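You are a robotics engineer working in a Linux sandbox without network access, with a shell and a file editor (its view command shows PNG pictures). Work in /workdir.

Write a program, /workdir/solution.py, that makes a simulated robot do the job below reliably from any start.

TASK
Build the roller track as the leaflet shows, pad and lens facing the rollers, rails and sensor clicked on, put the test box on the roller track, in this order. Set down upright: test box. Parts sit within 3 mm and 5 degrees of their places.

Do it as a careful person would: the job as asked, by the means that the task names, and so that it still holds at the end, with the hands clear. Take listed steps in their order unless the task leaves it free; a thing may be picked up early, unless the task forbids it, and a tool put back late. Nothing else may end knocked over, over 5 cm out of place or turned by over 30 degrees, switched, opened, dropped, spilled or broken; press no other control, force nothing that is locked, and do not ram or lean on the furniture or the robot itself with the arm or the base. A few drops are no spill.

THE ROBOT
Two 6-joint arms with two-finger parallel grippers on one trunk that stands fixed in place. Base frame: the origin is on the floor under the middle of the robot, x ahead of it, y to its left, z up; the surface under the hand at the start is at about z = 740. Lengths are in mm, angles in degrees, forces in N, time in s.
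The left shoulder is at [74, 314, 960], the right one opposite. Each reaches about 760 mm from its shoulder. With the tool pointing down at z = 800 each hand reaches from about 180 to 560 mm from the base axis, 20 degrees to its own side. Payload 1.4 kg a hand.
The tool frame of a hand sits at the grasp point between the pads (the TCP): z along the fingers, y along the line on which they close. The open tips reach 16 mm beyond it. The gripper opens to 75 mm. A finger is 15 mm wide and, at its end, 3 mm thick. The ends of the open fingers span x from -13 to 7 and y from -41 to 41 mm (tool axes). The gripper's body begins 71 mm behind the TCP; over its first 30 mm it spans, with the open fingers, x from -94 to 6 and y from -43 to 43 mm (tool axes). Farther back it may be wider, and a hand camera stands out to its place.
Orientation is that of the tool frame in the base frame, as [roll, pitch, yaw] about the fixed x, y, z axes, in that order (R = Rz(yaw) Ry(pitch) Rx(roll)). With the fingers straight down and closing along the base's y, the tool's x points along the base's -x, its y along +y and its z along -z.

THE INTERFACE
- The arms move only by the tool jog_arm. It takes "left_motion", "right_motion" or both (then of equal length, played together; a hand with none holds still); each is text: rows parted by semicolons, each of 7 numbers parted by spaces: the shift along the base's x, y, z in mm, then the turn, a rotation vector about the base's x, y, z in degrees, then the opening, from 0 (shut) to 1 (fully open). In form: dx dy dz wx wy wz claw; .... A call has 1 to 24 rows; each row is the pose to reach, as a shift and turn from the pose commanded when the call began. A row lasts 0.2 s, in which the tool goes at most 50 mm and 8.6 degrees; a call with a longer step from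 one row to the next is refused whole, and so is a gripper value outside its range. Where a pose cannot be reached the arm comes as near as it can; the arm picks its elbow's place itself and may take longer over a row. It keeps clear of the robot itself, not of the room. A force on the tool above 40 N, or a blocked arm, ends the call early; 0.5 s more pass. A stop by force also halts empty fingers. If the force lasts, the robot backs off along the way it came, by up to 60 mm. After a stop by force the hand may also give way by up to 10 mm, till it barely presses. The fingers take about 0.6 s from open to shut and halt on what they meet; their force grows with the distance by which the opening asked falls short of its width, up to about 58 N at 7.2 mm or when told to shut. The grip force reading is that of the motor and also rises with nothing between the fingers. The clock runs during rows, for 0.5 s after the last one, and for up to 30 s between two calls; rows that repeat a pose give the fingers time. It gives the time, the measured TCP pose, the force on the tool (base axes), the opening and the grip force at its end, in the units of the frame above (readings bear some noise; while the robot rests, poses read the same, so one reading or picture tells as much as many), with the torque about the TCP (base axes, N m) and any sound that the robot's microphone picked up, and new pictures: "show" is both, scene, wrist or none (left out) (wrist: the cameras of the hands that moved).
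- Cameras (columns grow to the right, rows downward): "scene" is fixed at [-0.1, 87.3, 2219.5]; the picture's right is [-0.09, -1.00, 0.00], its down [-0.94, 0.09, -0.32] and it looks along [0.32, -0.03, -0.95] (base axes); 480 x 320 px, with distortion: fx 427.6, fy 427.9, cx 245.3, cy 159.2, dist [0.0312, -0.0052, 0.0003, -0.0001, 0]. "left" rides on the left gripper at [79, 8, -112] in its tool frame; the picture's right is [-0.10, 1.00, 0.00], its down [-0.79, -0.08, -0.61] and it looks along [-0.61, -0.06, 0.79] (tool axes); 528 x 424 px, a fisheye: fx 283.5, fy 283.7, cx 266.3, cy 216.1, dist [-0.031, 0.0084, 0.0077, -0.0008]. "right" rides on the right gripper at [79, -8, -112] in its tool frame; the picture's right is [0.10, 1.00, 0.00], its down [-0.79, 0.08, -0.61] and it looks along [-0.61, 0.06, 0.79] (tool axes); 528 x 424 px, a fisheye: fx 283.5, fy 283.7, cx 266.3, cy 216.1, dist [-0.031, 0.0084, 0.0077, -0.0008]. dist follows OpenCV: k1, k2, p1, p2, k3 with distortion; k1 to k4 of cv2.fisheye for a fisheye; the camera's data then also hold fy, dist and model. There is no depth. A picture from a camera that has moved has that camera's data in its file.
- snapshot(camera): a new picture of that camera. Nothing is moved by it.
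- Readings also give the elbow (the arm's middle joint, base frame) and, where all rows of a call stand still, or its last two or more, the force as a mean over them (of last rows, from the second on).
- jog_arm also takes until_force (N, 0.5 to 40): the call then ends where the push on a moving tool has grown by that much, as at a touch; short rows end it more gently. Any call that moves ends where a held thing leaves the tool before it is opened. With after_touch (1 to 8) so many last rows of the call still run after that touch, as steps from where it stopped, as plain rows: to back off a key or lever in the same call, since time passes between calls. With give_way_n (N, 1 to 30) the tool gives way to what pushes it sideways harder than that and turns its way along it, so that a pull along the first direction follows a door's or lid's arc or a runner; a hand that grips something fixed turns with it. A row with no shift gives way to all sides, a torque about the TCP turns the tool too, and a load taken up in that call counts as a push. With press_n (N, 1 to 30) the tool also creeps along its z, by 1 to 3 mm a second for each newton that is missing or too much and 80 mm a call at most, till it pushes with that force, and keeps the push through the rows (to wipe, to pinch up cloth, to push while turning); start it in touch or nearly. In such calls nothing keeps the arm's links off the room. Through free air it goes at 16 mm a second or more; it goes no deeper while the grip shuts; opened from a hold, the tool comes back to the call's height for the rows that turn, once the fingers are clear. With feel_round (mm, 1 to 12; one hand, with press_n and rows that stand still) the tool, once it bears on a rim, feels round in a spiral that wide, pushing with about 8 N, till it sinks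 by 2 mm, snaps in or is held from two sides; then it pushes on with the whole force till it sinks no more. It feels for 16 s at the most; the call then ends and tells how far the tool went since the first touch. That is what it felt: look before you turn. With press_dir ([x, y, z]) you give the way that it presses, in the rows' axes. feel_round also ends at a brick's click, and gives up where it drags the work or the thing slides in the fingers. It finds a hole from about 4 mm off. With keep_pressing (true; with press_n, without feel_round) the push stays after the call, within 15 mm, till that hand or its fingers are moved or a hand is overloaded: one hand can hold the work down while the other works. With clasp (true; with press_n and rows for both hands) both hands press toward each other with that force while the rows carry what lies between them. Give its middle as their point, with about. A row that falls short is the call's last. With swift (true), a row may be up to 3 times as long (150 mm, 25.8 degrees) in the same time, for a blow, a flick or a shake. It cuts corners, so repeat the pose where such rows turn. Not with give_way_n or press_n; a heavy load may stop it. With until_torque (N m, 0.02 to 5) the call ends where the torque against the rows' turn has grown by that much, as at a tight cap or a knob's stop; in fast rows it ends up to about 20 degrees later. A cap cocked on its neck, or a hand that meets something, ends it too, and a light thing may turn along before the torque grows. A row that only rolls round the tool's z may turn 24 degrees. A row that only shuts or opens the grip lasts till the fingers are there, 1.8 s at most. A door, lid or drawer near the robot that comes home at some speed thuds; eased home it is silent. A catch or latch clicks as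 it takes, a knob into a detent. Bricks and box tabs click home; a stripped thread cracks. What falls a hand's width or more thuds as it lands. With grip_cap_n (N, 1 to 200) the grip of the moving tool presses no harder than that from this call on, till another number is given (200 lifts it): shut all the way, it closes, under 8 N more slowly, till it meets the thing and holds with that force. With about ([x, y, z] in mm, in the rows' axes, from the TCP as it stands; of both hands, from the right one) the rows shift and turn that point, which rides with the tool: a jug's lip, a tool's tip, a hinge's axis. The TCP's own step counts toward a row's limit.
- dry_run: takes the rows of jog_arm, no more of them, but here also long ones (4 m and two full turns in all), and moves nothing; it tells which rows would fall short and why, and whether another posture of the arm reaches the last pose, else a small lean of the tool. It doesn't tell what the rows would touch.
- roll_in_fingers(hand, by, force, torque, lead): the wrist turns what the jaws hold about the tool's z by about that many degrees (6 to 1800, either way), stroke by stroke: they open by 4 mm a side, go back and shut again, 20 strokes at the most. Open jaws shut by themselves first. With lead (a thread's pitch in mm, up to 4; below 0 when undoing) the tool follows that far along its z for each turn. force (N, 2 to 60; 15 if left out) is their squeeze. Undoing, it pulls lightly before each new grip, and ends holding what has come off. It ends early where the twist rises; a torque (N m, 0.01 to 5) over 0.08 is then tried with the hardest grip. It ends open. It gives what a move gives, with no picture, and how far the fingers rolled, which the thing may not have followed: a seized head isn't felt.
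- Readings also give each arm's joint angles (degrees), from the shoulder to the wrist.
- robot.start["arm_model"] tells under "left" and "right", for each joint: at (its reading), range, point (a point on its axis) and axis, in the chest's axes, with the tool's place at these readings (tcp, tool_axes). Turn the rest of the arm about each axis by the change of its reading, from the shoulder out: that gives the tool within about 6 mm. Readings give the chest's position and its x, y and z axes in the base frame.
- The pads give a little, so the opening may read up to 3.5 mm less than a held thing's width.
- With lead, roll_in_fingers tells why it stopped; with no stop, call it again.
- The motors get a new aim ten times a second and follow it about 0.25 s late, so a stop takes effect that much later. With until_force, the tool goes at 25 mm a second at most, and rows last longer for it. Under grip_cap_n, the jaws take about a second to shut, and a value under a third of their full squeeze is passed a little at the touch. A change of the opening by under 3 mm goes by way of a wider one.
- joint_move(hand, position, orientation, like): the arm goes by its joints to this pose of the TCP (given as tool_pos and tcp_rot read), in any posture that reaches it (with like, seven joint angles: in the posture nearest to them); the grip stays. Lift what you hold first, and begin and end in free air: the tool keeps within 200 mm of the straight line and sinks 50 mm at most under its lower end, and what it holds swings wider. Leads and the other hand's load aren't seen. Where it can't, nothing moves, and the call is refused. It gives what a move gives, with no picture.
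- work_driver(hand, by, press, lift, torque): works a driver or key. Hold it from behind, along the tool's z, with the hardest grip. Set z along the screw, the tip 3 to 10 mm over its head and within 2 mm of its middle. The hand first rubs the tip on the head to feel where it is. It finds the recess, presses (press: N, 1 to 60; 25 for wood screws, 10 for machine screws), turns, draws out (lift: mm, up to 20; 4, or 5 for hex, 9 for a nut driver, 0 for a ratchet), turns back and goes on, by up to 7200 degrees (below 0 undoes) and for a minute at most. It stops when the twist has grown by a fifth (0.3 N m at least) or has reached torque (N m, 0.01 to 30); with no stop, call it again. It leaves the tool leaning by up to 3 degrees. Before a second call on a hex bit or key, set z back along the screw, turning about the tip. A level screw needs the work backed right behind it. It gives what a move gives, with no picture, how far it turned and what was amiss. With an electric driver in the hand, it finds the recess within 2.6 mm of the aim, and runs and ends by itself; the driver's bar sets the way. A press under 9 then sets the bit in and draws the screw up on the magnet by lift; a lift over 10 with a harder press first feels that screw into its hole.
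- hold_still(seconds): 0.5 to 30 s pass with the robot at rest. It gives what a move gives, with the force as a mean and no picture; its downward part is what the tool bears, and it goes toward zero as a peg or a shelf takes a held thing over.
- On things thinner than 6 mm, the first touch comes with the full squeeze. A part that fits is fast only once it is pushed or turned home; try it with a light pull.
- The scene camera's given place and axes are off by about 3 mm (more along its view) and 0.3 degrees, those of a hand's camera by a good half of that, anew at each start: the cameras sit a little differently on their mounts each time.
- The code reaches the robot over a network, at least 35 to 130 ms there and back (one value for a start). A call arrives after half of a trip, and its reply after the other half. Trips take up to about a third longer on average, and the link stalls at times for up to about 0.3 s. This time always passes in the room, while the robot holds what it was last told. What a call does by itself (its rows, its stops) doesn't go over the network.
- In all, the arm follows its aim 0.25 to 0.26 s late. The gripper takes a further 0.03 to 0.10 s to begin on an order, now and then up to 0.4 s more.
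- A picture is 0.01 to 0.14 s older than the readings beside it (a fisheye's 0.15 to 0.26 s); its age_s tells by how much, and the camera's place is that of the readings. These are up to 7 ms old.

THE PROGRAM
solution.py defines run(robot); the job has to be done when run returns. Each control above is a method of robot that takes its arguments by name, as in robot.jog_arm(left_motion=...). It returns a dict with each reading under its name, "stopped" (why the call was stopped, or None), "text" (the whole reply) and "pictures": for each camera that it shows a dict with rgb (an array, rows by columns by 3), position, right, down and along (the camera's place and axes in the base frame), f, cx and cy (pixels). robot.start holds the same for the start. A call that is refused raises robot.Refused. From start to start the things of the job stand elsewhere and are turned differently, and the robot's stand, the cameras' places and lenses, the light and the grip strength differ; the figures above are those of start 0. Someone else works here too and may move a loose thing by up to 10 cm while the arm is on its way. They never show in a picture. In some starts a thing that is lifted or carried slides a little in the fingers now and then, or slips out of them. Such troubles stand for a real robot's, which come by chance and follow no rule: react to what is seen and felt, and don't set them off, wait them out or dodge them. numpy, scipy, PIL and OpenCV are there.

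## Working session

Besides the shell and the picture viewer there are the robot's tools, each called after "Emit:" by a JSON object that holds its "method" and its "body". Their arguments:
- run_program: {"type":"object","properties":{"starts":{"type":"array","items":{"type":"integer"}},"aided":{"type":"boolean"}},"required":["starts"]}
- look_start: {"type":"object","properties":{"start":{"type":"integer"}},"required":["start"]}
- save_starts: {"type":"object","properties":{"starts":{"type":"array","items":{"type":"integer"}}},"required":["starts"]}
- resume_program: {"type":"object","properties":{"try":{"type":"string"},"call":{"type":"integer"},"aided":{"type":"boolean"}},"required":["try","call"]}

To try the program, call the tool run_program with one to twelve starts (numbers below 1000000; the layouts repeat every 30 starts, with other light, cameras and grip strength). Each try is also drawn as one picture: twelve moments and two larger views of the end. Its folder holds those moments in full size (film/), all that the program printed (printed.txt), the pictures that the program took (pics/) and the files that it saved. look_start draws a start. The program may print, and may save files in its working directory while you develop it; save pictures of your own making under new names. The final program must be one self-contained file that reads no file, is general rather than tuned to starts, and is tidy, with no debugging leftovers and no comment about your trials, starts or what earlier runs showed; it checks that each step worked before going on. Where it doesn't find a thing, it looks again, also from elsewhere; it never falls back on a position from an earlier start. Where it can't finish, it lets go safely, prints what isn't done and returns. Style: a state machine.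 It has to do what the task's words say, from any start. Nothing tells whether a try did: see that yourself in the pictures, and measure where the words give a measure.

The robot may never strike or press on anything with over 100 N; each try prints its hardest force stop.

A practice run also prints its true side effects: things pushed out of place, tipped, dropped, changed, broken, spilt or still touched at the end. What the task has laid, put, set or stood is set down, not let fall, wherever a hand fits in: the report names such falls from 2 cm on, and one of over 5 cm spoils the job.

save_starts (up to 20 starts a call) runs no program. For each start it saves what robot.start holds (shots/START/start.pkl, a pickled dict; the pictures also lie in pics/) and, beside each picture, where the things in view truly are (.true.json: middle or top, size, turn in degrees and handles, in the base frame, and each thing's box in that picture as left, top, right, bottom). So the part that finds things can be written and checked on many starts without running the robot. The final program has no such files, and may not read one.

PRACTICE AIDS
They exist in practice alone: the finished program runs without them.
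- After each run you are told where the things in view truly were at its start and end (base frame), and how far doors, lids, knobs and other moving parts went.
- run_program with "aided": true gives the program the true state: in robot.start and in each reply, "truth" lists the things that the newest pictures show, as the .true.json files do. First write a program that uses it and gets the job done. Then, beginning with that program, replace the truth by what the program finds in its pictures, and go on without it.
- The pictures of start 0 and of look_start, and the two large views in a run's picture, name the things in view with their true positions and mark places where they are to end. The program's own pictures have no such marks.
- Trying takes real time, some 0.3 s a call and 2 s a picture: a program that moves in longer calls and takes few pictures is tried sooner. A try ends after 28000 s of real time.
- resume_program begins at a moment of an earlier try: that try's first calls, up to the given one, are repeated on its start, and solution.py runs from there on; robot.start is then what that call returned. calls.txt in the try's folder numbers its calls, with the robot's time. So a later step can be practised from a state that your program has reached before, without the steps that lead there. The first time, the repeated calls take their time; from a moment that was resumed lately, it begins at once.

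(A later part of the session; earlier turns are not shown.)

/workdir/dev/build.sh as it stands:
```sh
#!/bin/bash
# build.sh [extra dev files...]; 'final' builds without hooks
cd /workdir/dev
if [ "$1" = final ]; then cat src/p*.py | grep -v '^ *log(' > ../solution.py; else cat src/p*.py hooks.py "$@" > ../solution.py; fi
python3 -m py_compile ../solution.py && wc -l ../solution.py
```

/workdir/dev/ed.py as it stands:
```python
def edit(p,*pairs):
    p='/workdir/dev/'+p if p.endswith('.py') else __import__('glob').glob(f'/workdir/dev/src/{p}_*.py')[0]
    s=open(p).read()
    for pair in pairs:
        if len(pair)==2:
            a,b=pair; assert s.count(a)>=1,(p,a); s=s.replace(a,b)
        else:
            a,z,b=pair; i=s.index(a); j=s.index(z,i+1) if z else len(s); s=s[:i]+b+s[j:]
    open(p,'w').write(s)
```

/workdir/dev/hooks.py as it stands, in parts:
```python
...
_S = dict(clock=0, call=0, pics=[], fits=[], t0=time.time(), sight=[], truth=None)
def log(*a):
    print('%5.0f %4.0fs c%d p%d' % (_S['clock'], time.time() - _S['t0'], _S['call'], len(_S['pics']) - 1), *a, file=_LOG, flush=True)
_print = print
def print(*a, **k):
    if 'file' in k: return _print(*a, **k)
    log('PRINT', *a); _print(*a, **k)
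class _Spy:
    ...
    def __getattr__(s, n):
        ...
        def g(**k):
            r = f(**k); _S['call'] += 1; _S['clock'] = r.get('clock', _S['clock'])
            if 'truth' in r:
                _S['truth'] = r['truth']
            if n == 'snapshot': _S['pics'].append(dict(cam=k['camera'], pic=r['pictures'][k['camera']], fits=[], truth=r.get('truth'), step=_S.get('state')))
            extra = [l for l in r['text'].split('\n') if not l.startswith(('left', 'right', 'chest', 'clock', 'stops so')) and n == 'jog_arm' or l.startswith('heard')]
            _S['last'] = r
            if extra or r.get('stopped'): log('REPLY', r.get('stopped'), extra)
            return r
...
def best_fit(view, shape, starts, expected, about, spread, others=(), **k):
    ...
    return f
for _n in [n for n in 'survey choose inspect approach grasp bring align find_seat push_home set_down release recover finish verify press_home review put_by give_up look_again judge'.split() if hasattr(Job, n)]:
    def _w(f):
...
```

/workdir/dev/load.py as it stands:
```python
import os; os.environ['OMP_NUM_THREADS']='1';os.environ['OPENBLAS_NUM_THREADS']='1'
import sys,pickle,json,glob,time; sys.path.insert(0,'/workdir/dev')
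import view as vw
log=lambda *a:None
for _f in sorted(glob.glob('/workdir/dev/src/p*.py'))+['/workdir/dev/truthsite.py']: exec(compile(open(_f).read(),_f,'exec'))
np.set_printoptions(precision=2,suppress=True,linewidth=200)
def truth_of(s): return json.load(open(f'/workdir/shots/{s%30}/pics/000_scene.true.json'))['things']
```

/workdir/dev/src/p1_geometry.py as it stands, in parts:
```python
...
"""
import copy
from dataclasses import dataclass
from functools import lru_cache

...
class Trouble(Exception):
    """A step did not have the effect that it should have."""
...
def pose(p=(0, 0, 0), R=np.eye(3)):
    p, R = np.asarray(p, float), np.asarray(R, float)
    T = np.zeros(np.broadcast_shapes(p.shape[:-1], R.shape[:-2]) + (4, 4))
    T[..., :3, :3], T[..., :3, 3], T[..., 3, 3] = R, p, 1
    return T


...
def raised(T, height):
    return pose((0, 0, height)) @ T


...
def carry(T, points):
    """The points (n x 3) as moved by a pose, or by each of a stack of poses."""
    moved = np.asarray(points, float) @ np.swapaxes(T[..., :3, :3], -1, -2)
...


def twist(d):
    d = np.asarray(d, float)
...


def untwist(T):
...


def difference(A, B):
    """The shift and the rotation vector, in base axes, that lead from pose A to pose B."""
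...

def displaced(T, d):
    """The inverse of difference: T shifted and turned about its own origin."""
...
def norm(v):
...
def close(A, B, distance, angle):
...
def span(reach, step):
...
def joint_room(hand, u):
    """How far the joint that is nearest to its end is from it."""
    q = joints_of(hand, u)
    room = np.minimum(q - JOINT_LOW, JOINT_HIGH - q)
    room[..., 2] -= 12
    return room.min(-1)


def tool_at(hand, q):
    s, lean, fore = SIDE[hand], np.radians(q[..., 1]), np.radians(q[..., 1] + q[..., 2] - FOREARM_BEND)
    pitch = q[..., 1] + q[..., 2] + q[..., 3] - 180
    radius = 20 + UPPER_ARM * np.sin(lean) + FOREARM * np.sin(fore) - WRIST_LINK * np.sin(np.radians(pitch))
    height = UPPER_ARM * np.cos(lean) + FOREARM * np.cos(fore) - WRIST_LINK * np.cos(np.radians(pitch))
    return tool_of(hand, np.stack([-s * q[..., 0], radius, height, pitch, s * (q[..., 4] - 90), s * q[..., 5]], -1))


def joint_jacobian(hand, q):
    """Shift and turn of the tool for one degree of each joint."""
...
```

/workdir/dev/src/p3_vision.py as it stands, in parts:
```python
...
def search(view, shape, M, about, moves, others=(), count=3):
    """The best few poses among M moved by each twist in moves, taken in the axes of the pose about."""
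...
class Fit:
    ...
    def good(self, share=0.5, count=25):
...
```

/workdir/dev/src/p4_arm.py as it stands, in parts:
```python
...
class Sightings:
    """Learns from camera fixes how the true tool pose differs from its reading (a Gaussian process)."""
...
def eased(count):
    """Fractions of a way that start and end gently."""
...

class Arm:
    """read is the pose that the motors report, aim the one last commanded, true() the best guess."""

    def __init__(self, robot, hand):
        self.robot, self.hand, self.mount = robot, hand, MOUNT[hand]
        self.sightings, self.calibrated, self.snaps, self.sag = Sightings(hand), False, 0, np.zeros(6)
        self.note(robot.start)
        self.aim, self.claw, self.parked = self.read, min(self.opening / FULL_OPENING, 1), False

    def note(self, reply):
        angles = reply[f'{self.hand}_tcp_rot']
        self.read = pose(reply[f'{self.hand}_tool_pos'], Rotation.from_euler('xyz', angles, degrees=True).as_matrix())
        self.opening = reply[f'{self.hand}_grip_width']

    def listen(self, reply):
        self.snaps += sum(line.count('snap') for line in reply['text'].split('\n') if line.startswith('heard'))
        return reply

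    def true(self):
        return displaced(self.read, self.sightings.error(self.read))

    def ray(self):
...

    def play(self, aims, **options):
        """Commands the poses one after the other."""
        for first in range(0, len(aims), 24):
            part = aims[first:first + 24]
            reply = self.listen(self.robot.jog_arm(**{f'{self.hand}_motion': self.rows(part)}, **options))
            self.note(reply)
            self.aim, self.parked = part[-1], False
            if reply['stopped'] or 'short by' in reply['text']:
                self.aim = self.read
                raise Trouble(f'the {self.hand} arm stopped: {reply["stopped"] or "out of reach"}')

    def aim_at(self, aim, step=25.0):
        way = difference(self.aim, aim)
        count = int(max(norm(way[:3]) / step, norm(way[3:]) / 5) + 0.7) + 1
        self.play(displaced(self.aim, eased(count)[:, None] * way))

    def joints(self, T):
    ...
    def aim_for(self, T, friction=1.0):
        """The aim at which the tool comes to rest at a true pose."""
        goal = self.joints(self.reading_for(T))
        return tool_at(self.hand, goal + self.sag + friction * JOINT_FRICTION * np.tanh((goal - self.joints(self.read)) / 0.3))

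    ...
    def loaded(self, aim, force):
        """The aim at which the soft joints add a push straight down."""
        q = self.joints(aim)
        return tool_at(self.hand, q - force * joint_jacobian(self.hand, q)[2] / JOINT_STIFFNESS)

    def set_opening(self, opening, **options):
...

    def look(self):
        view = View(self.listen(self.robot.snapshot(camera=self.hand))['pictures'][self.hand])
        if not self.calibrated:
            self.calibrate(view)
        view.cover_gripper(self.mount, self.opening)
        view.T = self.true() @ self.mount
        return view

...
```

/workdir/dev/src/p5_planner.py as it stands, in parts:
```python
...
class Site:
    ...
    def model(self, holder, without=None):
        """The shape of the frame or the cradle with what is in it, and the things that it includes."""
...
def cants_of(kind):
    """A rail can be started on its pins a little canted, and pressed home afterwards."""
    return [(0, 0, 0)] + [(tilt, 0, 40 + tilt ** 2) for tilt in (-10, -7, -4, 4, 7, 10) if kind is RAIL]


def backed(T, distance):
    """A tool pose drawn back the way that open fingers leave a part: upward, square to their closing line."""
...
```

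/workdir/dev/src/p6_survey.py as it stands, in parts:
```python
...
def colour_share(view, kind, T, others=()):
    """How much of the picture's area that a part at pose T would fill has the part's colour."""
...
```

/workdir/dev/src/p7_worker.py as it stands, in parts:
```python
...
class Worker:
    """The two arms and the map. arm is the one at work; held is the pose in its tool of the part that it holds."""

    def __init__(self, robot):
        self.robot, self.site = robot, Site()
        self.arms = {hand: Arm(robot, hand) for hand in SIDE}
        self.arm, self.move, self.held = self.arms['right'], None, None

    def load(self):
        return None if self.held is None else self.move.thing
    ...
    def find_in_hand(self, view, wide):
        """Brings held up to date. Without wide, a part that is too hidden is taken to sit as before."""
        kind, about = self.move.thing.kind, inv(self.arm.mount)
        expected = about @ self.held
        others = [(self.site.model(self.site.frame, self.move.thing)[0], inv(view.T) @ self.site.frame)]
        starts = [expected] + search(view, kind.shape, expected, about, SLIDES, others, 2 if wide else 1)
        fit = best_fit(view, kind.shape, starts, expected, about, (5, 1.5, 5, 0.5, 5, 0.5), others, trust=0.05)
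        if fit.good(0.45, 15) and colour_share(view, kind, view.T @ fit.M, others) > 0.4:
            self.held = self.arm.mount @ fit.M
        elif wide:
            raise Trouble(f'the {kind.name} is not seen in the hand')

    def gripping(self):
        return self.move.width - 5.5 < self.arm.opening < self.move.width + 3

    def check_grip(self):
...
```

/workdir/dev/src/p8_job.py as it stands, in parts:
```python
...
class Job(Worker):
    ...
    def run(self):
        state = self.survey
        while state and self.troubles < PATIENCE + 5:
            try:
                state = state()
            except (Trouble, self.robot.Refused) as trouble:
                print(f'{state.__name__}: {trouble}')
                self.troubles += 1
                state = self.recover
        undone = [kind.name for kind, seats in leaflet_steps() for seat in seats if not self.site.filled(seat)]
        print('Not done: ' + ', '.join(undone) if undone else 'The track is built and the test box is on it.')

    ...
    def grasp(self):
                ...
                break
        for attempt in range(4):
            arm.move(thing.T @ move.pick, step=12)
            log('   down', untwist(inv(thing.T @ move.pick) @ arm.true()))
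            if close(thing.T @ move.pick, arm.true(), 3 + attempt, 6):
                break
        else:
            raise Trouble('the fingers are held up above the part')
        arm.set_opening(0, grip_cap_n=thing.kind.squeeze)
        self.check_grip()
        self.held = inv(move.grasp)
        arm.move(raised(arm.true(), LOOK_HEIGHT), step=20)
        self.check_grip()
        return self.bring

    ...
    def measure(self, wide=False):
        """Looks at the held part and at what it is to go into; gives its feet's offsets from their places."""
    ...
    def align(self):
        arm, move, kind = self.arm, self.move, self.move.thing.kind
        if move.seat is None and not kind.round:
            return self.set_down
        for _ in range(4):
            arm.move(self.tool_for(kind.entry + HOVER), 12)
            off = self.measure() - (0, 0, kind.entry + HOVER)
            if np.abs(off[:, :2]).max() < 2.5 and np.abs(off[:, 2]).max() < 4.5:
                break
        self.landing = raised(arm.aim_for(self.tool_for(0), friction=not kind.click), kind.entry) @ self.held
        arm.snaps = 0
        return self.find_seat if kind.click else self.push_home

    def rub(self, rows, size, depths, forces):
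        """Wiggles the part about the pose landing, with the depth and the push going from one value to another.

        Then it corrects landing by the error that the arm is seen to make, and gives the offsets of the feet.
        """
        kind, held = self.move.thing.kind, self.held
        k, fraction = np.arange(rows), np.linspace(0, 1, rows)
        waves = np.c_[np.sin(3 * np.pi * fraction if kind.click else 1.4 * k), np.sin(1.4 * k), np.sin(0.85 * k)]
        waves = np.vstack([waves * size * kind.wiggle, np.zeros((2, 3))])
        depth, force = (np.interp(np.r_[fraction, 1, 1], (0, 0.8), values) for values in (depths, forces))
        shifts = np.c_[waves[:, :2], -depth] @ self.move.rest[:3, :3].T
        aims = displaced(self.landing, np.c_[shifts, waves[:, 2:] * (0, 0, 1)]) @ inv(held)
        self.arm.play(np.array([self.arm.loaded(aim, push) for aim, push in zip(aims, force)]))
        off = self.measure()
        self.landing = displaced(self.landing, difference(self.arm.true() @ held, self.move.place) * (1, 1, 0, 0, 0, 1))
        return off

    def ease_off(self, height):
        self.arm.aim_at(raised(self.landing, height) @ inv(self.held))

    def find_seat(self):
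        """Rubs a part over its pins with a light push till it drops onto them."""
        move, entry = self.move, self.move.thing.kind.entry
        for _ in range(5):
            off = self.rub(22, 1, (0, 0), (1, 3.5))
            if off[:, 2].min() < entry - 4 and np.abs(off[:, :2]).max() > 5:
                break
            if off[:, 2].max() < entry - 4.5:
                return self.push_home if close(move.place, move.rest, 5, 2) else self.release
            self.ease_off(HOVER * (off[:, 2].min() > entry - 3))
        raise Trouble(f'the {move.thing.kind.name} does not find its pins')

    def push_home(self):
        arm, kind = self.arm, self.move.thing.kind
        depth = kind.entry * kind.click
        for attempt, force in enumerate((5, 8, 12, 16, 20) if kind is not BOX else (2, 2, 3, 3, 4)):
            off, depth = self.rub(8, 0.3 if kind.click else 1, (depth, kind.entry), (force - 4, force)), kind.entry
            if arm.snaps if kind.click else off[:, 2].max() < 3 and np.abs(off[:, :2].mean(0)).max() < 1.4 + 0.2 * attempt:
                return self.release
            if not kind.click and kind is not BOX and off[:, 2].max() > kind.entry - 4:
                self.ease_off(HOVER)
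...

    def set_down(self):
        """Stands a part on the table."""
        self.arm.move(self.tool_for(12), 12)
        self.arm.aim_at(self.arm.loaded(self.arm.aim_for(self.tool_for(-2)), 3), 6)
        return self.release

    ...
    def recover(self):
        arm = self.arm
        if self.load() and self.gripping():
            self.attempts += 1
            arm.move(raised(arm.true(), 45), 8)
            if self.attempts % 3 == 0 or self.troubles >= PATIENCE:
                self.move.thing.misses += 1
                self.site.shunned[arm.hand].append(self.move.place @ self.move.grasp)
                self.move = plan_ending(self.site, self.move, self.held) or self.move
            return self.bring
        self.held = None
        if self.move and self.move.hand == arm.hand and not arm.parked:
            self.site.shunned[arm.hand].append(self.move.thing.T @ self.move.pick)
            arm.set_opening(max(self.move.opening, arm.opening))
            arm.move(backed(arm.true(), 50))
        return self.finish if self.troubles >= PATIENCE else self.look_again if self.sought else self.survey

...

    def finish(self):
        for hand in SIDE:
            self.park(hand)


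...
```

```bash
cd /workdir/dev; cp -r src /tmp/src_014; cat > /tmp/e.py <<'E'
import sys; sys.path.insert(0,'/workdir/dev')
from ed import edit
edit('p1',('import copy\n','import copy\nfrom contextlib import suppress\n'),
 ('room[..., 2] -= 12','room[..., 2] -= 15'),
 ('def tool_at(hand, q):','''def within_limits(q):
    return np.clip(q, JOINT_LOW + [1, 1, 7, 1, 1, 1], JOINT_HIGH - 1)


def tool_at(hand, q):'''))
edit('p4',('class Arm:','''def cut_up(start, aims):
    """The aims, with more poses in between wherever a step is too long for one row."""
    rows = []
    for a, b in zip([start, *aims], aims):
        way = difference(a, b)
        count = int(max(norm(way[:3]) / 49, norm(way[3:]) / 8.5)) + 1
        rows += list(displaced(a, np.outer(np.arange(1, count + 1) / count, way)))
    return np.array(rows)


class Arm:'''),
('    def note(self, reply):\n','    def true(self):','''    def note(self, reply):
        angles = reply[f'{self.hand}_tcp_rot']
        self.read = pose(reply[f'{self.hand}_tool_pos'], Rotation.from_euler('xyz', angles, degrees=True).as_matrix())
        self.opening = reply[f'{self.hand}_grip_width']
        return self.listen(reply)

    def listen(self, reply):
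        self.snaps += sum(line.count('snap') for line in reply['text'].split('\\n') if line.startswith('heard'))
        return reply

'''),
('self.sightings, self.calibrated, self.snaps, self.sag = Sightings(hand), False, 0, np.zeros(6)\n','self.sightings, self.calibrated, self.snaps, self.sag = Sightings(hand), False, 0, np.zeros(6)\n'),
('    def play(self, aims, **options):','    def aim_at(','''    def jog(self, aims, **options):
        return self.note(self.robot.jog_arm(**{f'{self.hand}_motion': self.rows(aims)}, **options))

    def aim_here(self, reply):
        """Makes the present reading the commanded pose, unless a stop has done so already."""
        self.aim = self.read
        if 'the commanded pose is now the measured one' not in reply['text']:
            self.note(self.robot.joint_move(hand=self.hand, position=list(reply[f'{self.hand}_tool_pos']),
                                            orientation=list(reply[f'{self.hand}_tcp_rot']),
                                            like=list(reply[f'{self.hand}_joint angles'])))

    def play(self, aims, **options):
        """Commands the poses one after the other."""
        aims = cut_up(self.aim, aims)
        for first in range(0, len(aims), 24):
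            part = aims[first:first + 24]
            reply = self.jog(part, **options)
            self.aim, self.parked = part[-1], False
            if reply['stopped'] or 'short by' in reply['text']:
                self.aim_here(reply)
                if reply['stopped'] or not close(self.read, aims[-1], 15, 5):
                    raise Trouble(f'the {self.hand} arm stopped: {reply["stopped"] or "out of reach"}')

    def feel(self, force):
        """Lets the controller feel round for a seat below the held part, and push the part into it."""
        self.aim_here(self.jog(np.array([self.aim] * 2), press_n=force, press_dir=[0, 0, -1], feel_round=6))

'''),
('''        return tool_at(self.hand, goal + self.sag + friction * JOINT_FRICTION * np.tanh((goal - self.joints(self.read)) / 0.3))''',
'''        beyond = friction * JOINT_FRICTION * np.tanh((goal - self.joints(self.read)) / 0.3)
        return tool_at(self.hand, within_limits(goal + self.sag + beyond))'''),
('tool_at(self.hand, q - force * joint_jacobian(self.hand, q)[2] / JOINT_STIFFNESS)','tool_at(self.hand, within_limits(q - force * joint_jacobian(self.hand, q)[2] / JOINT_STIFFNESS))'),
('    def look(self):\n','''    def come_to_rest(self):
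        for _ in range(4):
            before = self.read
            self.note(self.robot.hold_still(seconds=0.5))
            if close(before, self.read, 0.8, 0.2):
                break

    def look(self):
        self.come_to_rest()
'''))
edit('p5',('for tilt in (-10, -7, -4, 4, 7, 10) if kind is RAIL]','for tilt in span(16, 4) if tilt and kind is RAIL]'))
edit('p7',('''held is the pose in its tool of the part that it holds."""''','''held is the pose in its tool of the part that it holds,
    gripped that pose as it was when the fingers shut or the part last slid."""'''),
("self.arm, self.move, self.held = self.arms['right'], None, None","self.arm, self.move, self.held, self.gripped = self.arms['right'], None, None, None"),
('        expected = about @ self.held\n','    def gripping','''        expected = about @ self.gripped
        others = [(self.site.model(self.site.frame, self.move.thing)[0], inv(view.T) @ self.site.frame)]
        firm = best_fit(view, kind.shape, [about @ self.held], expected, about, (1.3, 1, 1.3, 0.5, 0.8, 0.5), others)
        starts = [firm.M] + search(view, kind.shape, expected, about, SLIDES, others, 2 if wide else 1)
        slid = best_fit(view, kind.shape, starts, expected, about, (5, 1.5, 5, 0.5, 5, 0.5), others)
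        fit = slid if slid.share > firm.share + 0.12 and slid.count > 0.7 * firm.count else firm
        if fit.good(0.45, 15) and colour_share(view, kind, view.T @ fit.M, others) > 0.4:
            self.held = self.arm.mount @ fit.M
            self.gripped = self.held if fit is slid else self.gripped
        elif wide:
            raise Trouble(f'the {kind.name} is not seen in the hand')

'''))
edit('p8',
('''        while state and self.troubles < PATIENCE + 5:''','''        while state and self.troubles < PATIENCE + 8:'''),
('''                state = self.recover
''','''                state = self.recover if self.troubles < PATIENCE + 5 else self.let_go
'''),
('''        arm.set_opening(0, grip_cap_n=thing.kind.squeeze)
        self.check_grip()
        self.held = inv(move.grasp)
''','''        off = untwist(inv(thing.T @ move.pick) @ arm.true()) * (1, 0, 1, 0, 1, 0)
        arm.set_opening(0, grip_cap_n=thing.kind.squeeze)
        self.check_grip()
        self.held = self.gripped = inv(move.grasp @ twist(off))
'''),
('''        return self.find_seat if kind.click else self.push_home
''','''        return self.find_pins if kind is RAIL else self.feel_seat if kind.click else self.push_home
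'''),
('    def rub(self,','    def set_down(','''    def rub(self, rows, size, depths, forces):
        """Wiggles the part about the pose landing, with the depth and the push going from one value to another."""
        kind = self.move.thing.kind
        k, fraction = np.arange(rows), np.linspace(0, 1, rows)
        waves = np.c_[np.sin(3 * np.pi * fraction if kind.click else 1.4 * k), np.sin(1.4 * k), np.sin(0.85 * k)]
        waves = np.vstack([waves * size * kind.wiggle, np.zeros((2, 3))])
        depth, force = (np.interp(np.r_[fraction, 1, 1], (0, 0.8), values) for values in (depths, forces))
        shifts = np.c_[waves[:, :2], -depth] @ self.move.rest[:3, :3].T
        aims = displaced(self.landing, np.c_[shifts, waves[:, 2:] * (0, 0, 1)]) @ inv(self.held)
        with suppress(Trouble):     # a blocked arm only ends the push; the look that follows tells how it went
            self.arm.play(np.array([self.arm.loaded(aim, push) for aim, push in zip(aims, force)]))

    def correct_landing(self, x=1, y=1, yaw=1):
        """Takes the error that the arm is seen to make out of landing, along the chosen axes of the seat."""
        R, error = self.move.rest[:3, :3], difference(self.arm.true() @ self.held, self.move.place)
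        self.landing = displaced(self.landing, np.r_[R @ (error[:3] @ R * (x, y, 0)), 0, 0, yaw * error[5]])

    def ease_off(self, height):
        self.arm.aim_at(raised(self.landing, height) @ inv(self.held))

    def push_home(self):
        """Lowers a part that does not click into its seat. Slots hold it along the track, but not across."""
        kind = self.move.thing.kind
        depth, force = 0, 2 if kind is BOX else 5
        for attempt in range(5):
            self.rub(8, 1, (depth, kind.entry), (force - 4, force))
            off = self.measure()
            height, guided = off[:, 2].max(), kind is not BOX and off[:, 2].max() < kind.entry - 5
            astray = norm(off[:, :2].mean(0) * (not guided, 1))
            if height < 3.5 and (astray < 1.4 + 0.2 * attempt or attempt == 4):
                return self.release
            self.correct_landing(x=not guided or height >= 3.5, yaw=not guided or height >= 3.5)
            depth, force = (kind.entry - 6, force + 2 * (height >= 3.5)) if guided else (-HOVER, force)
            self.ease_off(-depth)
        raise Trouble(f'the {kind.name} does not go home')

    def find_pins(self):
        """Rubs a rail over its pins with a light push till it drops onto them."""
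        move, entry = self.move, self.move.thing.kind.entry
        for _ in range(4):
            self.rub(22, 1, (0, 0), (1, 3.5))
            off = self.measure()
            self.correct_landing()
            if off[:, 2].min() < entry - 4 and np.abs(off[:, :2]).max() > 5:
                raise Trouble('the rail is beside its pins')
            if self.arm.snaps or off[:, 2].max() < entry - 4.5:
                return self.click_home if close(move.place, move.rest, 5, 2) else self.release
            self.ease_off(HOVER * (off[:, 2].min() > entry - 3))
        return self.feel_seat

    def click_home(self):
        entry = self.move.thing.kind.entry
        for force in (5, 8, 12):
            if not self.arm.snaps:
                self.rub(8, 0.3, (entry, entry), (force - 4, force))
        if not self.arm.snaps:
            self.arm.feel(18)
        return self.release

    def feel_seat(self):
        """Has the controller feel for the seat of a part that clicks."""
        kind = self.move.thing.kind
        self.arm.feel(9)
        off = self.measure()
        if self.arm.snaps or off[:, 2].max() < kind.entry - 6 and np.abs(off[:, :2]).max() < 4:
            return self.release
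        raise Trouble(f'the {kind.name} does not find its seat')

'''),
('''            arm.move(raised(arm.true(), 45), 8)
''','''            arm.move(raised(arm.true(), 45 * (arm.true()[2, 3] < TABLE + 170)), 8)
'''),
('''            arm.set_opening(max(self.move.opening, arm.opening))
            arm.move(backed(arm.true(), 50))
''','''            with suppress(Trouble):
                arm.set_opening(max(self.move.opening, arm.opening))
                arm.move(backed(arm.true(), 50 * (arm.true()[2, 3] < TABLE + 130)))
'''),
('    def finish(self):','''    def let_go(self):
        """The last resort: lowers what is held till it touches something, and opens."""
        arm = self.arm
        if self.load():
            lowest = carry(arm.true() @ self.held, self.load().kind.skin)[:, 2].min()
            with suppress(Trouble):
                arm.aim_at(raised(arm.aim, TABLE - lowest - 10), 5, until_force=10)
            self.held = None
            arm.set_opening(self.move.opening)
            arm.move(backed(arm.true(), LOOK_HEIGHT))
        return self.finish

    def finish(self):'''))
edit('p4',('def aim_at(self, aim, step=25.0):','def aim_at(self, aim, step=25.0, **options):'),('self.play(displaced(self.aim, eased(count)[:, None] * way))','self.play(displaced(self.aim, eased(count)[:, None] * way), **options)'))
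edit('hooks.py',("    log('PRINT', *a); _print(*a, **k)","""    log('PRINT', *a); _S['np'] = _S.get('np', 0) + 1
    if _S['np'] < 7 or str(a[0]).startswith(('Not done', 'The track is')): _print(str(a[0])[:110], **k)"""),
("align find_seat push_home","align find_pins click_home feel_seat let_go push_home"),
("""'stops so')) and n == 'jog_arm' or l.startswith('heard')]""","""'stops so', 'stopped in')) and n == 'jog_arm' or l.startswith('heard')]"""))
E
python3 /tmp/e.py && ./build.sh && (python3 tplan.py 2 0 7 10 11 13 > /tmp/a.txt & python3 tplan.py 15 16 17 19 21 25 > /tmp/b.txt; wait; cat /tmp/a.txt /tmp/b.txt)
```

```text
2034 ../solution.py
2 13 18s raiL247(53/53t12) raiL2(8/8) stoR56(61t11/60) senR>74(11/11) senL40(49/49) boxL39(46t11/45)
0 12 8s raiL40(45/45) raiR5(15/15) stoR2(15/15) senR40(46t11/45) boxR34(45/45)
7 15 11s senL>55(11/11) rolL14(24t24/8t8) raiL35(45/45) raiL1(0/0) stoR>41(15/15) stoR5(15/15) senL20(41/41) boxR>37(0/0) boxL5(8/8)
10 14 12s raiL35(45/45) raiL1(0/0) stoR5(15/15) senL>115(40t22/38) senL20(41/41) boxR>38(0/0) boxL5(8/8)
11 13 4s stoR>52(25t11/23) brkL14(30/31t8) raiR48(38/38) raiR10(15/15) stoR1(8/8) senR28(38/38) boxR17(38/38)
13 12 3s rolL14(23/38t32) brkL25(38t8/38t8) raiR35(30/30) raiR1(8/8) stoR16(19t11/15) senR27(35t11/34) boxR11(8/8)
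15 14 6s stoR>44(23/23) brkL14(30/31t8) raiL41(30/30) raiL13(23/23) stoR1(8/8) senR>60(8/7) senR20(38/38) boxR18(38/38)
16 14 11s brkL14(30/31t8) senR>107(40t11/38) raiR47(30/30) raiL2(8/8) stoR>36(0/0) stoR4(8/8) senR20(38/38) boxR17(37/38)
17 13 7s senR>51(8/8) rolL14(23/38t32) rolL18(23/23) brkL22(38/38t8) raiR37(30/30) raiL3(15/15) stoR0(8/8) senR14(34/34) boxR11(8/8)
19 12 3s brkL14(30/31t8) raiL48(53/53) raiR6(15/15) stoR1(8/8) senR21(38/38) boxR26(38/38)
21 14 8s senL>58(8/8) raiL35(45/45) raiL1(0/0) stoR5(15/15) senL21(41/41) boxR>44(23/23) boxL4(8/8)
25 13 6s senR>74(30/30) raiL35(30/30) raiL7(15/15) stoR2(15/15) senR26(45/45) boxR27(45/45)
```

Emit:
{"method": "run_program", "body": {"starts": [31,32,35,36,37,39,40,47,41,42,43,44], "aided": true}}

```text
start 31: the program ran to its end; ended at 601 s after 411 calls; force stops 0; side effects: none; picture: runs/017_start31/film.png
truly, at the start (base frame, mm): track roller middle [355.0, 254.0, 766.0], turned -153.0 degrees; track roller middle [392.0, 273.0, 766.0], turned -153.0 degrees; track roller middle [467.0, 311.0, 766.0], turned -153.0 degrees; track roller middle [504.0, 331.0, 766.0], turned -153.0 degrees; track roller middle [541.0, 350.0, 766.0], turned -153.0 degrees; brake roller middle [429.0, 292.0, 766.0], turned -153.0 degrees; track roller middle [579.0, 369.0, 766.0], turned -153.0 degrees; end stop middle [597.0, -441.0, 771.0], turned -118.0 degrees; guide rail middle [292.0, -12.0, 753.0], turned 103.0 degrees; guide rail middle [213.0, -123.0, 753.0], turned -90.0 degrees; photo sensor middle [317.0, -238.0, 765.0], turned -38.0 degrees; test box middle [345.0, -405.0, 775.0], turned 113.0 degrees; roller track top [455.0, -41.0, 796.0], turned -90.0 degrees; roller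 cradle middle [466.0, 311.0, 754.0], turned -63.0 degrees
truly, at the end (base frame, mm): track roller middle [453.0, -168.0, 784.0], turned -90.0 degrees; track roller middle [455.0, -83.0, 784.0], turned -90.0 degrees; track roller middle [455.0, -41.0, 784.0], turned -90.0 degrees; track roller middle [454.0, 1.0, 784.0], turned -90.0 degrees; track roller middle [456.0, 43.0, 784.0], turned -90.0 degrees; brake roller middle [453.0, -125.0, 784.0], turned -90.0 degrees; track roller middle [455.0, 85.0, 784.0], turned -90.0 degrees; end stop middle [456.0, -200.0, 799.0], turned -90.0 degrees; guide rail middle [522.0, -41.0, 811.0], turned 90.0 degrees; guide rail middle [388.0, -41.0, 811.0], turned -90.0 degrees; photo sensor middle [555.0, -104.0, 823.0], turned -90.0 degrees; test box middle [455.0, -41.0, 831.0], turned -90.0 degrees; roller track top [455.0, -41.0, 796.0], turned -90.0 degrees
feel_seat: the photo sensor does not find its seat
The track is built and the test box is on it.

start 32: the program ran to its end; ended at 345 s after 248 calls; force stops 0; side effects: none; picture: runs/017_start32/film.png
truly, at the start (base frame, mm): track roller middle [375.0, 442.0, 766.0], turned 173.0 degrees; track roller middle [417.0, 437.0, 766.0], turned 173.0 degrees; track roller middle [500.0, 427.0, 766.0], turned 173.0 degrees; track roller middle [542.0, 422.0, 766.0], turned 173.0 degrees; track roller middle [584.0, 417.0, 766.0], turned 173.0 degrees; brake roller middle [458.0, 432.0, 766.0], turned 173.0 degrees; track roller middle [625.0, 412.0, 766.0], turned 173.0 degrees; end stop middle [754.0, -204.0, 771.0], turned -119.0 degrees; guide rail middle [347.0, 89.0, 753.0], turned -95.0 degrees; guide rail middle [437.0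, 109.0, 753.0], turned -89.0 degrees; photo sensor middle [548.0, -211.0, 765.0], turned 97.0 degrees; test box middle [416.0, -203.0, 775.0], turned -104.0 degrees; roller track top [555.0, 109.0, 796.0], turned -90.0 degrees; roller cradle middle [499.0, 427.0, 754.0], turned -97.0 degrees
truly, at the end (base frame, mm): track roller middle [551.0, -10.0, 776.0], turned 139.0 degrees; track roller middle [417.0, 437.0, 766.0], turned 173.0 degrees; track roller middle [500.0, 427.0, 766.0], turned 173.0 degrees; track roller middle [542.0, 422.0, 766.0], turned 173.0 degrees; track roller middle [584.0, 417.0, 766.0], turned 173.0 degrees; brake roller middle [458.0, 432.0, 766.0], turned 173.0 degrees; track roller middle [625.0, 412.0, 766.0], turned 173.0 degrees; end stop middle [754.0, -204.0, 771.0], turned -119.0 degrees; guide rail middle [347.0, 89.0, 753.0], turned -95.0 degrees; guide rail middle [437.0, 109.0, 753.0], turned -89.0 degrees; photo sensor middle [548.0, -211.0, 765.0], turned 97.0 degrees; test box middle [416.0, -203.0, 775.0], turned -104.0 degrees; roller track top [555.0, 109.0, 796.0], turned -90.0 degrees
inspect: there is no place to look from
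push_home: the track roller does not go home
push_home: the track roller does not go home
push_home: the track roller does not go home
bring: the track roller is not seen in the hand
bring: the track roller is not seen in the hand
Not done: track roller, track roller, track roller, track roller, track roller, track roller, brake roller, gu

start 35: the program ran to its end; ended at 522 s after 322 calls; force stops 0; side effects: none; picture: runs/017_start35/film.png
truly, at the start (base frame, mm): track roller middle [283.0, 211.0, 766.0], turned -171.0 degrees; track roller middle [325.0, 217.0, 766.0], turned -171.0 degrees; track roller middle [408.0, 230.0, 766.0], turned -171.0 degrees; track roller middle [449.0, 236.0, 766.0], turned -171.0 degrees; track roller middle [491.0, 242.0, 766.0], turned -171.0 degrees; brake roller middle [366.0, 223.0, 766.0], turned -171.0 degrees; track roller middle [532.0, 249.0, 766.0], turned -171.0 degrees; end stop middle [383.0, -435.0, 771.0], turned 79.0 degrees; guide rail middle [256.0, -146.0, 753.0], turned 96.0 degrees; guide rail middle [329.0, -137.0, 753.0], turned -92.0 degrees; photo sensor middle [632.0, -380.0, 765.0], turned -57.0 degrees; test box middle [454.0, -335.0, 775.0], turned 36.0 degrees; roller track top [455.0, -91.0, 796.0], turned -90.0 degrees; roller cradle middle [407.0, 230.0, 754.0], turned -81.0 degrees
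truly, at the end (base frame, mm): track roller middle [455.0, 35.0, 784.0], turned -90.0 degrees; track roller middle [454.0, -7.0, 784.0], turned -90.0 degrees; track roller middle [455.0, -133.0, 784.0], turned -90.0 degrees; track roller middle [453.0, -217.0, 784.0], turned -90.0 degrees; track roller middle [454.0, -49.0, 784.0], turned -90.0 degrees; brake roller middle [446.0, -174.0, 780.0], turned 157.0 degrees; track roller middle [454.0, -91.0, 784.0], turned -90.0 degrees; end stop middle [383.0, -435.0, 771.0], turned 79.0 degrees; guide rail middle [256.0, -146.0, 753.0], turned 96.0 degrees; guide rail middle [329.0, -137.0, 753.0], turned -92.0 degrees; photo sensor middle [632.0, -380.0, 765.0], turned -57.0 degrees; test box middle [454.0, -335.0, 775.0], turned 36.0 degrees; roller track top [455.0, -91.0, 796.0], turned -90.0 degrees
push_home: the brake roller does not go home
verify: the brake roller is not where it should be
Not done: brake roller, guide rail, guide rail, end stop, photo sensor, test box

start 36: the program ran to its end; ended at 634 s after 412 calls; force stops 0; side effects: none; picture: runs/017_start36/film.png
truly, at the start (base frame, mm): track roller middle [335.0, 168.0, 766.0], turned -162.0 degrees; track roller middle [375.0, 181.0, 766.0], turned -162.0 degrees; track roller middle [455.0, 206.0, 766.0], turned -162.0 degrees; track roller middle [495.0, 219.0, 766.0], turned -162.0 degrees; track roller middle [535.0, 232.0, 766.0], turned -162.0 degrees; brake roller middle [415.0, 193.0, 766.0], turned -162.0 degrees; track roller middle [575.0, 245.0, 766.0], turned -162.0 degrees; end stop middle [467.0, -105.0, 771.0], turned 3.0 degrees; guide rail middle [265.0, -432.0, 753.0], turned 88.0 degrees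; guide rail middle [293.0, -97.0, 753.0], turned -98.0 degrees; photo sensor middle [594.0, -494.0, 765.0], turned -120.0 degrees; test box middle [493.0, -343.0, 775.0], turned 100.0 degrees; roller track top [455.0, -91.0, 796.0], turned -90.0 degrees; roller cradle middle [455.0, 206.0, 754.0], turned -72.0 degrees
truly, at the end (base frame, mm): track roller middle [455.0, -217.0, 784.0], turned 90.0 degrees; track roller middle [455.0, -133.0, 784.0], turned -90.0 degrees; track roller middle [454.0, -91.0, 784.0], turned -90.0 degrees; track roller middle [456.0, -49.0, 784.0], turned -90.0 degrees; track roller middle [454.0, -7.0, 784.0], turned -90.0 degrees; brake roller middle [453.0, -175.0, 784.0], turned 90.0 degrees; track roller middle [456.0, 35.0, 784.0], turned -90.0 degrees; end stop middle [455.0, -250.0, 799.0], turned -90.0 degrees; guide rail middle [388.0, -91.0, 811.0], turned -90.0 degrees; guide rail middle [522.0, -91.0, 811.0], turned -90.0 degrees; photo sensor middle [555.0, -154.0, 823.0], turned -89.0 degrees; test box middle [457.0, -91.0, 831.0], turned -90.0 degrees; roller track top [455.0, -91.0, 796.0], turned -90.0 degrees
The track is built and the test box is on it.

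start 37: the program ran to its end; ended at 745 s after 492 calls; force stops 0; side effects: none; picture: runs/017_start37/film.png
truly, at the start (base frame, mm): track roller middle [418.0, 478.0, 766.0], turned 172.0 degrees; track roller middle [460.0, 472.0, 766.0], turned 172.0 degrees; track roller middle [543.0, 460.0, 766.0], turned 172.0 degrees; track roller middle [584.0, 454.0, 766.0], turned 172.0 degrees; track roller middle [626.0, 448.0, 766.0], turned 172.0 degrees; brake roller middle [501.0, 466.0, 766.0], turned 172.0 degrees; track roller middle [667.0, 442.0, 766.0], turned 172.0 degrees; end stop middle [545.0, -183.0, 771.0], turned 44.0 degrees; guide rail middle [323.0, 106.0, 753.0], turned 87.0 degrees; guide rail middle [377.0, 58.0, 753.0], turned -90.0 degrees; photo sensor middle [510.0, 96.0, 765.0], turned -138.0 degrees; test box middle [408.0, -222.0, 775.0], turned 51.0 degrees; roller track top [505.0, 109.0, 796.0], turned -90.0 degrees; roller cradle middle [542.0, 460.0, 754.0], turned -98.0 degrees
truly, at the end (base frame, mm): track roller middle [504.0, -17.0, 784.0], turned -90.0 degrees; track roller middle [504.0, 67.0, 784.0], turned -90.0 degrees; track roller middle [505.0, 151.0, 784.0], turned 90.0 degrees; track roller middle [504.0, 109.0, 784.0], turned 90.0 degrees; track roller middle [504.0, 193.0, 784.0], turned -90.0 degrees; brake roller middle [503.0, 25.0, 784.0], turned 90.0 degrees; track roller middle [505.0, 235.0, 784.0], turned -90.0 degrees; end stop middle [505.0, -50.0, 799.0], turned -90.0 degrees; guide rail middle [438.0, 109.0, 811.0], turned 90.0 degrees; guide rail middle [572.0, 109.0, 811.0], turned -90.0 degrees; photo sensor middle [605.0, 46.0, 823.0], turned -90.0 degrees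; test box middle [507.0, 110.0, 831.0], turned 90.0 degrees
grasp: the track roller is not where it should be
approach: the track roller is not where it should be
grasp: the grip is 0.2 mm wide, not 18
The track is built and the test box is on it.

start 39: the program ran to its end; ended at 656 s after 413 calls; force stops 0; side effects: none; picture: runs/017_start39/film.png
truly, at the start (base frame, mm): track roller middle [208.0, 349.0, 766.0], turned 171.0 degrees; track roller middle [250.0, 343.0, 766.0], turned 171.0 degrees; track roller middle [333.0, 330.0, 766.0], turned 171.0 degrees; track roller middle [375.0, 324.0, 766.0], turned 171.0 degrees; track roller middle [416.0, 317.0, 766.0], turned 171.0 degrees; brake roller middle [292.0, 336.0, 766.0], turned 171.0 degrees; track roller middle [458.0, 311.0, 766.0], turned 171.0 degrees; end stop middle [262.0, -279.0, 771.0], turned 174.0 degrees; guide rail middle [274.0, -23.0, 753.0], turned -84.0 degrees; guide rail middle [196.0, -10.0, 753.0], turned -89.0 degrees; photo sensor middle [467.0, -275.0, 765.0], turned 154.0 degrees; test box middle [441.0, -427.0, 775.0], turned -4.0 degrees; roller track top [405.0, 9.0, 796.0], turned -90.0 degrees; roller cradle middle [332.0, 330.0, 754.0], turned -99.0 degrees; leaflet middle [670.0, -28.0, 873.0], turned -102.0 degrees
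truly, at the end (base frame, mm): track roller middle [404.0, 135.0, 784.0], turned -90.0 degrees; track roller middle [405.0, 93.0, 784.0], turned 90.0 degrees; track roller middle [405.0, 51.0, 784.0], turned 90.0 degrees; track roller middle [404.0, -117.0, 784.0], turned -90.0 degrees; track roller middle [404.0, -33.0, 784.0], turned 90.0 degrees; brake roller middle [404.0, -75.0, 784.0], turned 90.0 degrees; track roller middle [404.0, 9.0, 784.0], turned 90.0 degrees; end stop middle [404.0, -150.0, 799.0], turned -90.0 degrees; guide rail middle [472.0, 9.0, 811.0], turned -90.0 degrees; guide rail middle [338.0, 9.0, 811.0], turned -90.0 degrees; photo sensor middle [505.0, -54.0, 823.0], turned -90.0 degrees; test box middle [405.0, 11.0, 831.0], turned 90.0 degrees; roller cradle middle [333.0, 330.0, 754.0], turned -99.0 degrees
feel_seat: the photo sensor does not find its seat
The test box is not in its place.
The track is built and the test box is on it.

start 40: the program ran to its end; ended at 1154 s after 781 calls; force stops 0; side effects: none; picture: runs/017_start40/film.png
truly, at the start (base frame, mm): track roller middle [395.0, 388.0, 766.0], turned -158.0 degrees; track roller middle [434.0, 403.0, 766.0], turned -158.0 degrees; track roller middle [512.0, 435.0, 766.0], turned -158.0 degrees; track roller middle [551.0, 450.0, 766.0], turned -158.0 degrees; track roller middle [590.0, 466.0, 766.0], turned -158.0 degrees; brake roller middle [473.0, 419.0, 766.0], turned -158.0 degrees; track roller middle [629.0, 481.0, 766.0], turned -158.0 degrees; end stop middle [463.0, -184.0, 771.0], turned 16.0 degrees; guide rail middle [305.0, -14.0, 753.0], turned -92.0 degrees; guide rail middle [369.0, 80.0, 753.0], turned -92.0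 degrees; photo sensor middle [650.0, 37.0, 765.0], turned 175.0 degrees; test box middle [473.0, -366.0, 775.0], turned 163.0 degrees; roller track top [505.0, 109.0, 796.0], turned -90.0 degrees; roller cradle middle [511.0, 434.0, 754.0], turned -68.0 degrees
truly, at the end (base frame, mm): track roller middle [505.0, -17.0, 784.0], turned -90.0 degrees; track roller middle [504.0, 67.0, 784.0], turned -90.0 degrees; track roller middle [505.0, 109.0, 784.0], turned -90.0 degrees; track roller middle [504.0, 151.0, 784.0], turned -90.0 degrees; track roller middle [505.0, 193.0, 784.0], turned -90.0 degrees; brake roller middle [504.0, 25.0, 784.0], turned -90.0 degrees; track roller middle [504.0, 235.0, 784.0], turned -90.0 degrees; end stop middle [507.0, -51.0, 799.0], turned -90.0 degrees; guide rail middle [572.0, 109.0, 812.0], turned -90.0 degrees; guide rail middle [438.0, 109.0, 811.0], turned 90.0 degrees; photo sensor middle [605.0, 46.0, 823.0], turned -89.0 degrees; test box middle [504.0, 111.0, 831.0], turned -90.0 degrees
find_pins: the rail is beside its pins
find_pins: the rail is beside its pins
find_pins: the left arm stopped: out of reach
bring: the left arm stopped: out of reach
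bring: the left arm stopped: out of reach
bring: the left arm stopped: out of reach
The track is built and the test box is on it.

start 47: the program ran to its end; ended at 621 s after 408 calls; force stops 0; side effects: none; picture: runs/017_start47/film.png
truly, at the start (base frame, mm): track roller middle [400.0, 230.0, 766.0], turned -163.0 degrees; track roller middle [441.0, 242.0, 766.0], turned -163.0 degrees; track roller middle [521.0, 267.0, 766.0], turned -163.0 degrees; track roller middle [561.0, 280.0, 766.0], turned -163.0 degrees; track roller middle [601.0, 292.0, 766.0], turned -163.0 degrees; brake roller middle [481.0, 255.0, 766.0], turned -163.0 degrees; track roller middle [641.0, 305.0, 766.0], turned -163.0 degrees; end stop middle [403.0, -470.0, 771.0], turned -150.0 degrees; guide rail middle [302.0, 94.0, 753.0], turned -82.0 degrees; guide rail middle [368.0, -55.0, 753.0], turned -91.0 degrees; photo sensor middle [478.0, -73.0, 765.0], turned -7.0 degrees; test box middle [386.0, -343.0, 775.0], turned 171.0 degrees; roller track top [505.0, -41.0, 796.0], turned -90.0 degrees; roller cradle middle [520.0, 267.0, 754.0], turned -73.0 degrees
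truly, at the end (base frame, mm): track roller middle [504.0, -167.0, 784.0], turned -90.0 degrees; track roller middle [503.0, -83.0, 784.0], turned -90.0 degrees; track roller middle [505.0, -41.0, 784.0], turned -90.0 degrees; track roller middle [504.0, 1.0, 784.0], turned -90.0 degrees; track roller middle [504.0, 43.0, 784.0], turned -90.0 degrees; brake roller middle [504.0, -125.0, 784.0], turned -90.0 degrees; track roller middle [504.0, 85.0, 784.0], turned -90.0 degrees; end stop middle [507.0, -200.0, 799.0], turned -90.0 degrees; guide rail middle [438.0, -41.0, 811.0], turned -90.0 degrees; guide rail middle [572.0, -41.0, 811.0], turned -90.0 degrees; photo sensor middle [605.0, -104.0, 823.0], turned -90.0 degrees; test box middle [504.0, -41.0, 831.0], turned 90.0 degrees; roller track top [505.0, -41.0, 796.0], turned -90.0 degrees
The track is built and the test box is on it.

start 41: the program ran to its end; ended at 600 s after 412 calls; force stops 0; side effects: none; picture: runs/017_start41/film.png
truly, at the start (base frame, mm): track roller middle [392.0, 365.0, 766.0], turned 157.0 degrees; track roller middle [430.0, 348.0, 766.0], turned 157.0 degrees; track roller middle [507.0, 315.0, 766.0], turned 157.0 degrees; track roller middle [546.0, 298.0, 766.0], turned 157.0 degrees; track roller middle [584.0, 281.0, 766.0], turned 157.0 degrees; brake roller middle [469.0, 331.0, 766.0], turned 157.0 degrees; track roller middle [623.0, 265.0, 766.0], turned 157.0 degrees; end stop middle [528.0, 13.0, 771.0], turned 7.0 degrees; guide rail middle [306.0, -7.0, 753.0], turned -91.0 degrees; guide rail middle [370.0, -65.0, 753.0], turned 78.0 degrees; photo sensor middle [532.0, -282.0, 765.0], turned -139.0 degrees; test box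 middle [580.0, -441.0, 775.0], turned -1.0 degrees; roller track top [505.0, 9.0, 796.0], turned -90.0 degrees; roller cradle middle [507.0, 315.0, 754.0], turned -113.0 degrees
truly, at the end (base frame, mm): track roller middle [504.0, -117.0, 784.0], turned -90.0 degrees; track roller middle [506.0, -33.0, 784.0], turned -90.0 degrees; track roller middle [503.0, 9.0, 784.0], turned 90.0 degrees; track roller middle [505.0, 51.0, 784.0], turned -90.0 degrees; track roller middle [505.0, 93.0, 784.0], turned 90.0 degrees; brake roller middle [504.0, -75.0, 784.0], turned 90.0 degrees; track roller middle [506.0, 135.0, 784.0], turned 90.0 degrees; end stop middle [507.0, -151.0, 799.0], turned -90.0 degrees; guide rail middle [572.0, 9.0, 811.0], turned -90.0 degrees; guide rail middle [438.0, 9.0, 811.0], turned 90.0 degrees; photo sensor middle [605.0, -54.0, 823.0], turned -92.0 degrees; test box middle [505.0, 9.0, 831.0], turned 90.0 degrees; roller track top [505.0, 9.0, 796.0], turned -90.0 degrees
The track is built and the test box is on it.

start 42: the program ran to its end; ended at 376 s after 260 calls; force stops 0; side effects: none; picture: runs/017_start42/film.png
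truly, at the start (base frame, mm): track roller middle [323.0, 171.0, 766.0], turned -180.0 degrees; track roller middle [365.0, 171.0, 766.0], turned -180.0 degrees; track roller middle [449.0, 171.0, 766.0], turned -180.0 degrees; track roller middle [491.0, 172.0, 766.0], turned -180.0 degrees; track roller middle [533.0, 172.0, 766.0], turned -180.0 degrees; brake roller middle [407.0, 171.0, 766.0], turned -180.0 degrees; track roller middle [575.0, 172.0, 766.0], turned -180.0 degrees; end stop middle [275.0, -497.0, 771.0], turned 144.0 degrees; guide rail middle [281.0, -69.0, 753.0], turned 73.0 degrees; guide rail middle [378.0, -387.0, 753.0], turned -177.0 degrees; photo sensor middle [671.0, -290.0, 765.0], turned -42.0 degrees; test box middle [466.0, -516.0, 775.0], turned 20.0 degrees; roller track top [455.0, -141.0, 796.0], turned -90.0 degrees; roller cradle middle [449.0, 171.0, 754.0], turned -90.0 degrees
truly, at the end (base frame, mm): track roller middle [456.0, -267.0, 784.0], turned 90.0 degrees; track roller middle [451.0, -180.0, 775.0], turned 142.0 degrees; track roller middle [449.0, 171.0, 766.0], turned -180.0 degrees; track roller middle [491.0, 172.0, 766.0], turned -180.0 degrees; track roller middle [533.0, 172.0, 766.0], turned -180.0 degrees; brake roller middle [407.0, 171.0, 766.0], turned -180.0 degrees; track roller middle [575.0, 172.0, 766.0], turned -180.0 degrees; end stop middle [275.0, -497.0, 771.0], turned 144.0 degrees; guide rail middle [281.0, -69.0, 753.0], turned 73.0 degrees; guide rail middle [378.0, -387.0, 753.0], turned -177.0 degrees; photo sensor middle [671.0, -290.0, 765.0], turned -42.0 degrees; test box middle [466.0, -516.0, 775.0], turned 20.0 degrees; roller track top [455.0, -141.0, 796.0], turned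 -90.0 degrees
push_home: the track roller does not go home
push_home: the track roller does not go home
push_home: the track roller does not go home
bring: the track roller is not seen in the hand
bring: the track roller is not seen in the hand
bring: the track roller is not seen in the hand
Not done: track roller, track roller, track roller, track roller, track roller, brake roller, guide rail, guid

start 43: the program ran to its end; ended at 624 s after 417 calls; force stops 0; side effects: none; picture: runs/017_start43/film.png
truly, at the start (base frame, mm): track roller middle [357.0, 261.0, 766.0], turned 176.0 degrees; track roller middle [399.0, 258.0, 766.0], turned 176.0 degrees; track roller middle [483.0, 253.0, 766.0], turned 176.0 degrees; track roller middle [525.0, 250.0, 766.0], turned 176.0 degrees; track roller middle [567.0, 247.0, 766.0], turned 176.0 degrees; brake roller middle [441.0, 256.0, 766.0], turned 176.0 degrees; track roller middle [609.0, 245.0, 766.0], turned 176.0 degrees; end stop middle [613.0, -371.0, 771.0], turned -32.0 degrees; guide rail middle [327.0, -83.0, 753.0], turned -93.0 degrees; guide rail middle [396.0, -123.0, 753.0], turned 84.0 degrees; photo sensor middle [589.0, -262.0, 765.0], turned 8.0 degrees; test box middle [413.0, -426.0, 775.0], turned -115.0 degrees; roller track top [505.0, -41.0, 796.0], turned -90.0 degrees; roller cradle middle [482.0, 253.0, 754.0], turned -94.0 degrees
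truly, at the end (base frame, mm): track roller middle [503.0, -83.0, 784.0], turned -90.0 degrees; track roller middle [504.0, -41.0, 784.0], turned -90.0 degrees; track roller middle [503.0, -167.0, 784.0], turned -90.0 degrees; track roller middle [505.0, 1.0, 784.0], turned -90.0 degrees; track roller middle [505.0, 43.0, 784.0], turned -90.0 degrees; brake roller middle [503.0, -125.0, 784.0], turned -90.0 degrees; track roller middle [505.0, 85.0, 784.0], turned -90.0 degrees; end stop middle [506.0, -200.0, 799.0], turned -90.0 degrees; guide rail middle [438.0, -41.0, 811.0], turned -90.0 degrees; guide rail middle [572.0, -41.0, 811.0], turned 90.0 degrees; photo sensor middle [605.0, -104.0, 823.0], turned -89.0 degrees; test box middle [507.0, -42.0, 831.0], turned 90.0 degrees; roller track top [505.0, -41.0, 796.0], turned -90.0 degrees
The track is built and the test box is on it.

start 44: the program ran to its end; ended at 593 s after 390 calls; force stops 0; side effects: none; picture: runs/017_start44/film.png
truly, at the start (base frame, mm): track roller middle [414.0, 314.0, 766.0], turned -168.0 degrees; track roller middle [455.0, 323.0, 766.0], turned -168.0 degrees; track roller middle [537.0, 340.0, 766.0], turned -168.0 degrees; track roller middle [578.0, 349.0, 766.0], turned -168.0 degrees; track roller middle [619.0, 357.0, 766.0], turned -168.0 degrees; brake roller middle [496.0, 332.0, 766.0], turned -168.0 degrees; track roller middle [660.0, 366.0, 766.0], turned -168.0 degrees; end stop middle [569.0, -292.0, 771.0], turned -92.0 degrees; guide rail middle [248.0, 99.0, 753.0], turned -91.0 degrees; guide rail middle [326.0, 53.0, 753.0], turned -87.0 degrees; photo sensor middle [594.0, -196.0, 765.0], turned -171.0 degrees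; test box middle [360.0, -306.0, 775.0], turned 69.0 degrees; roller track top [455.0, 9.0, 796.0], turned -90.0 degrees; roller cradle middle [536.0, 340.0, 754.0], turned -78.0 degrees
truly, at the end (base frame, mm): track roller middle [455.0, -117.0, 784.0], turned -90.0 degrees; track roller middle [457.0, -33.0, 784.0], turned -90.0 degrees; track roller middle [454.0, 9.0, 784.0], turned -90.0 degrees; track roller middle [455.0, 51.0, 784.0], turned -90.0 degrees; track roller middle [455.0, 93.0, 784.0], turned 90.0 degrees; brake roller middle [455.0, -75.0, 784.0], turned -90.0 degrees; track roller middle [455.0, 135.0, 784.0], turned 90.0 degrees; end stop middle [455.0, -150.0, 799.0], turned -90.0 degrees; guide rail middle [388.0, 9.0, 811.0], turned -90.0 degrees; guide rail middle [522.0, 9.0, 811.0], turned -90.0 degrees; photo sensor middle [555.0, -54.0, 823.0], turned -90.0 degrees; test box middle [454.0, 9.0, 831.0], turned 90.0 degrees; roller track top [455.0, 9.0, 796.0], turned -90.0 degrees
feel_seat: the photo sensor does not find its seat
The track is built and the test box is on it.
```

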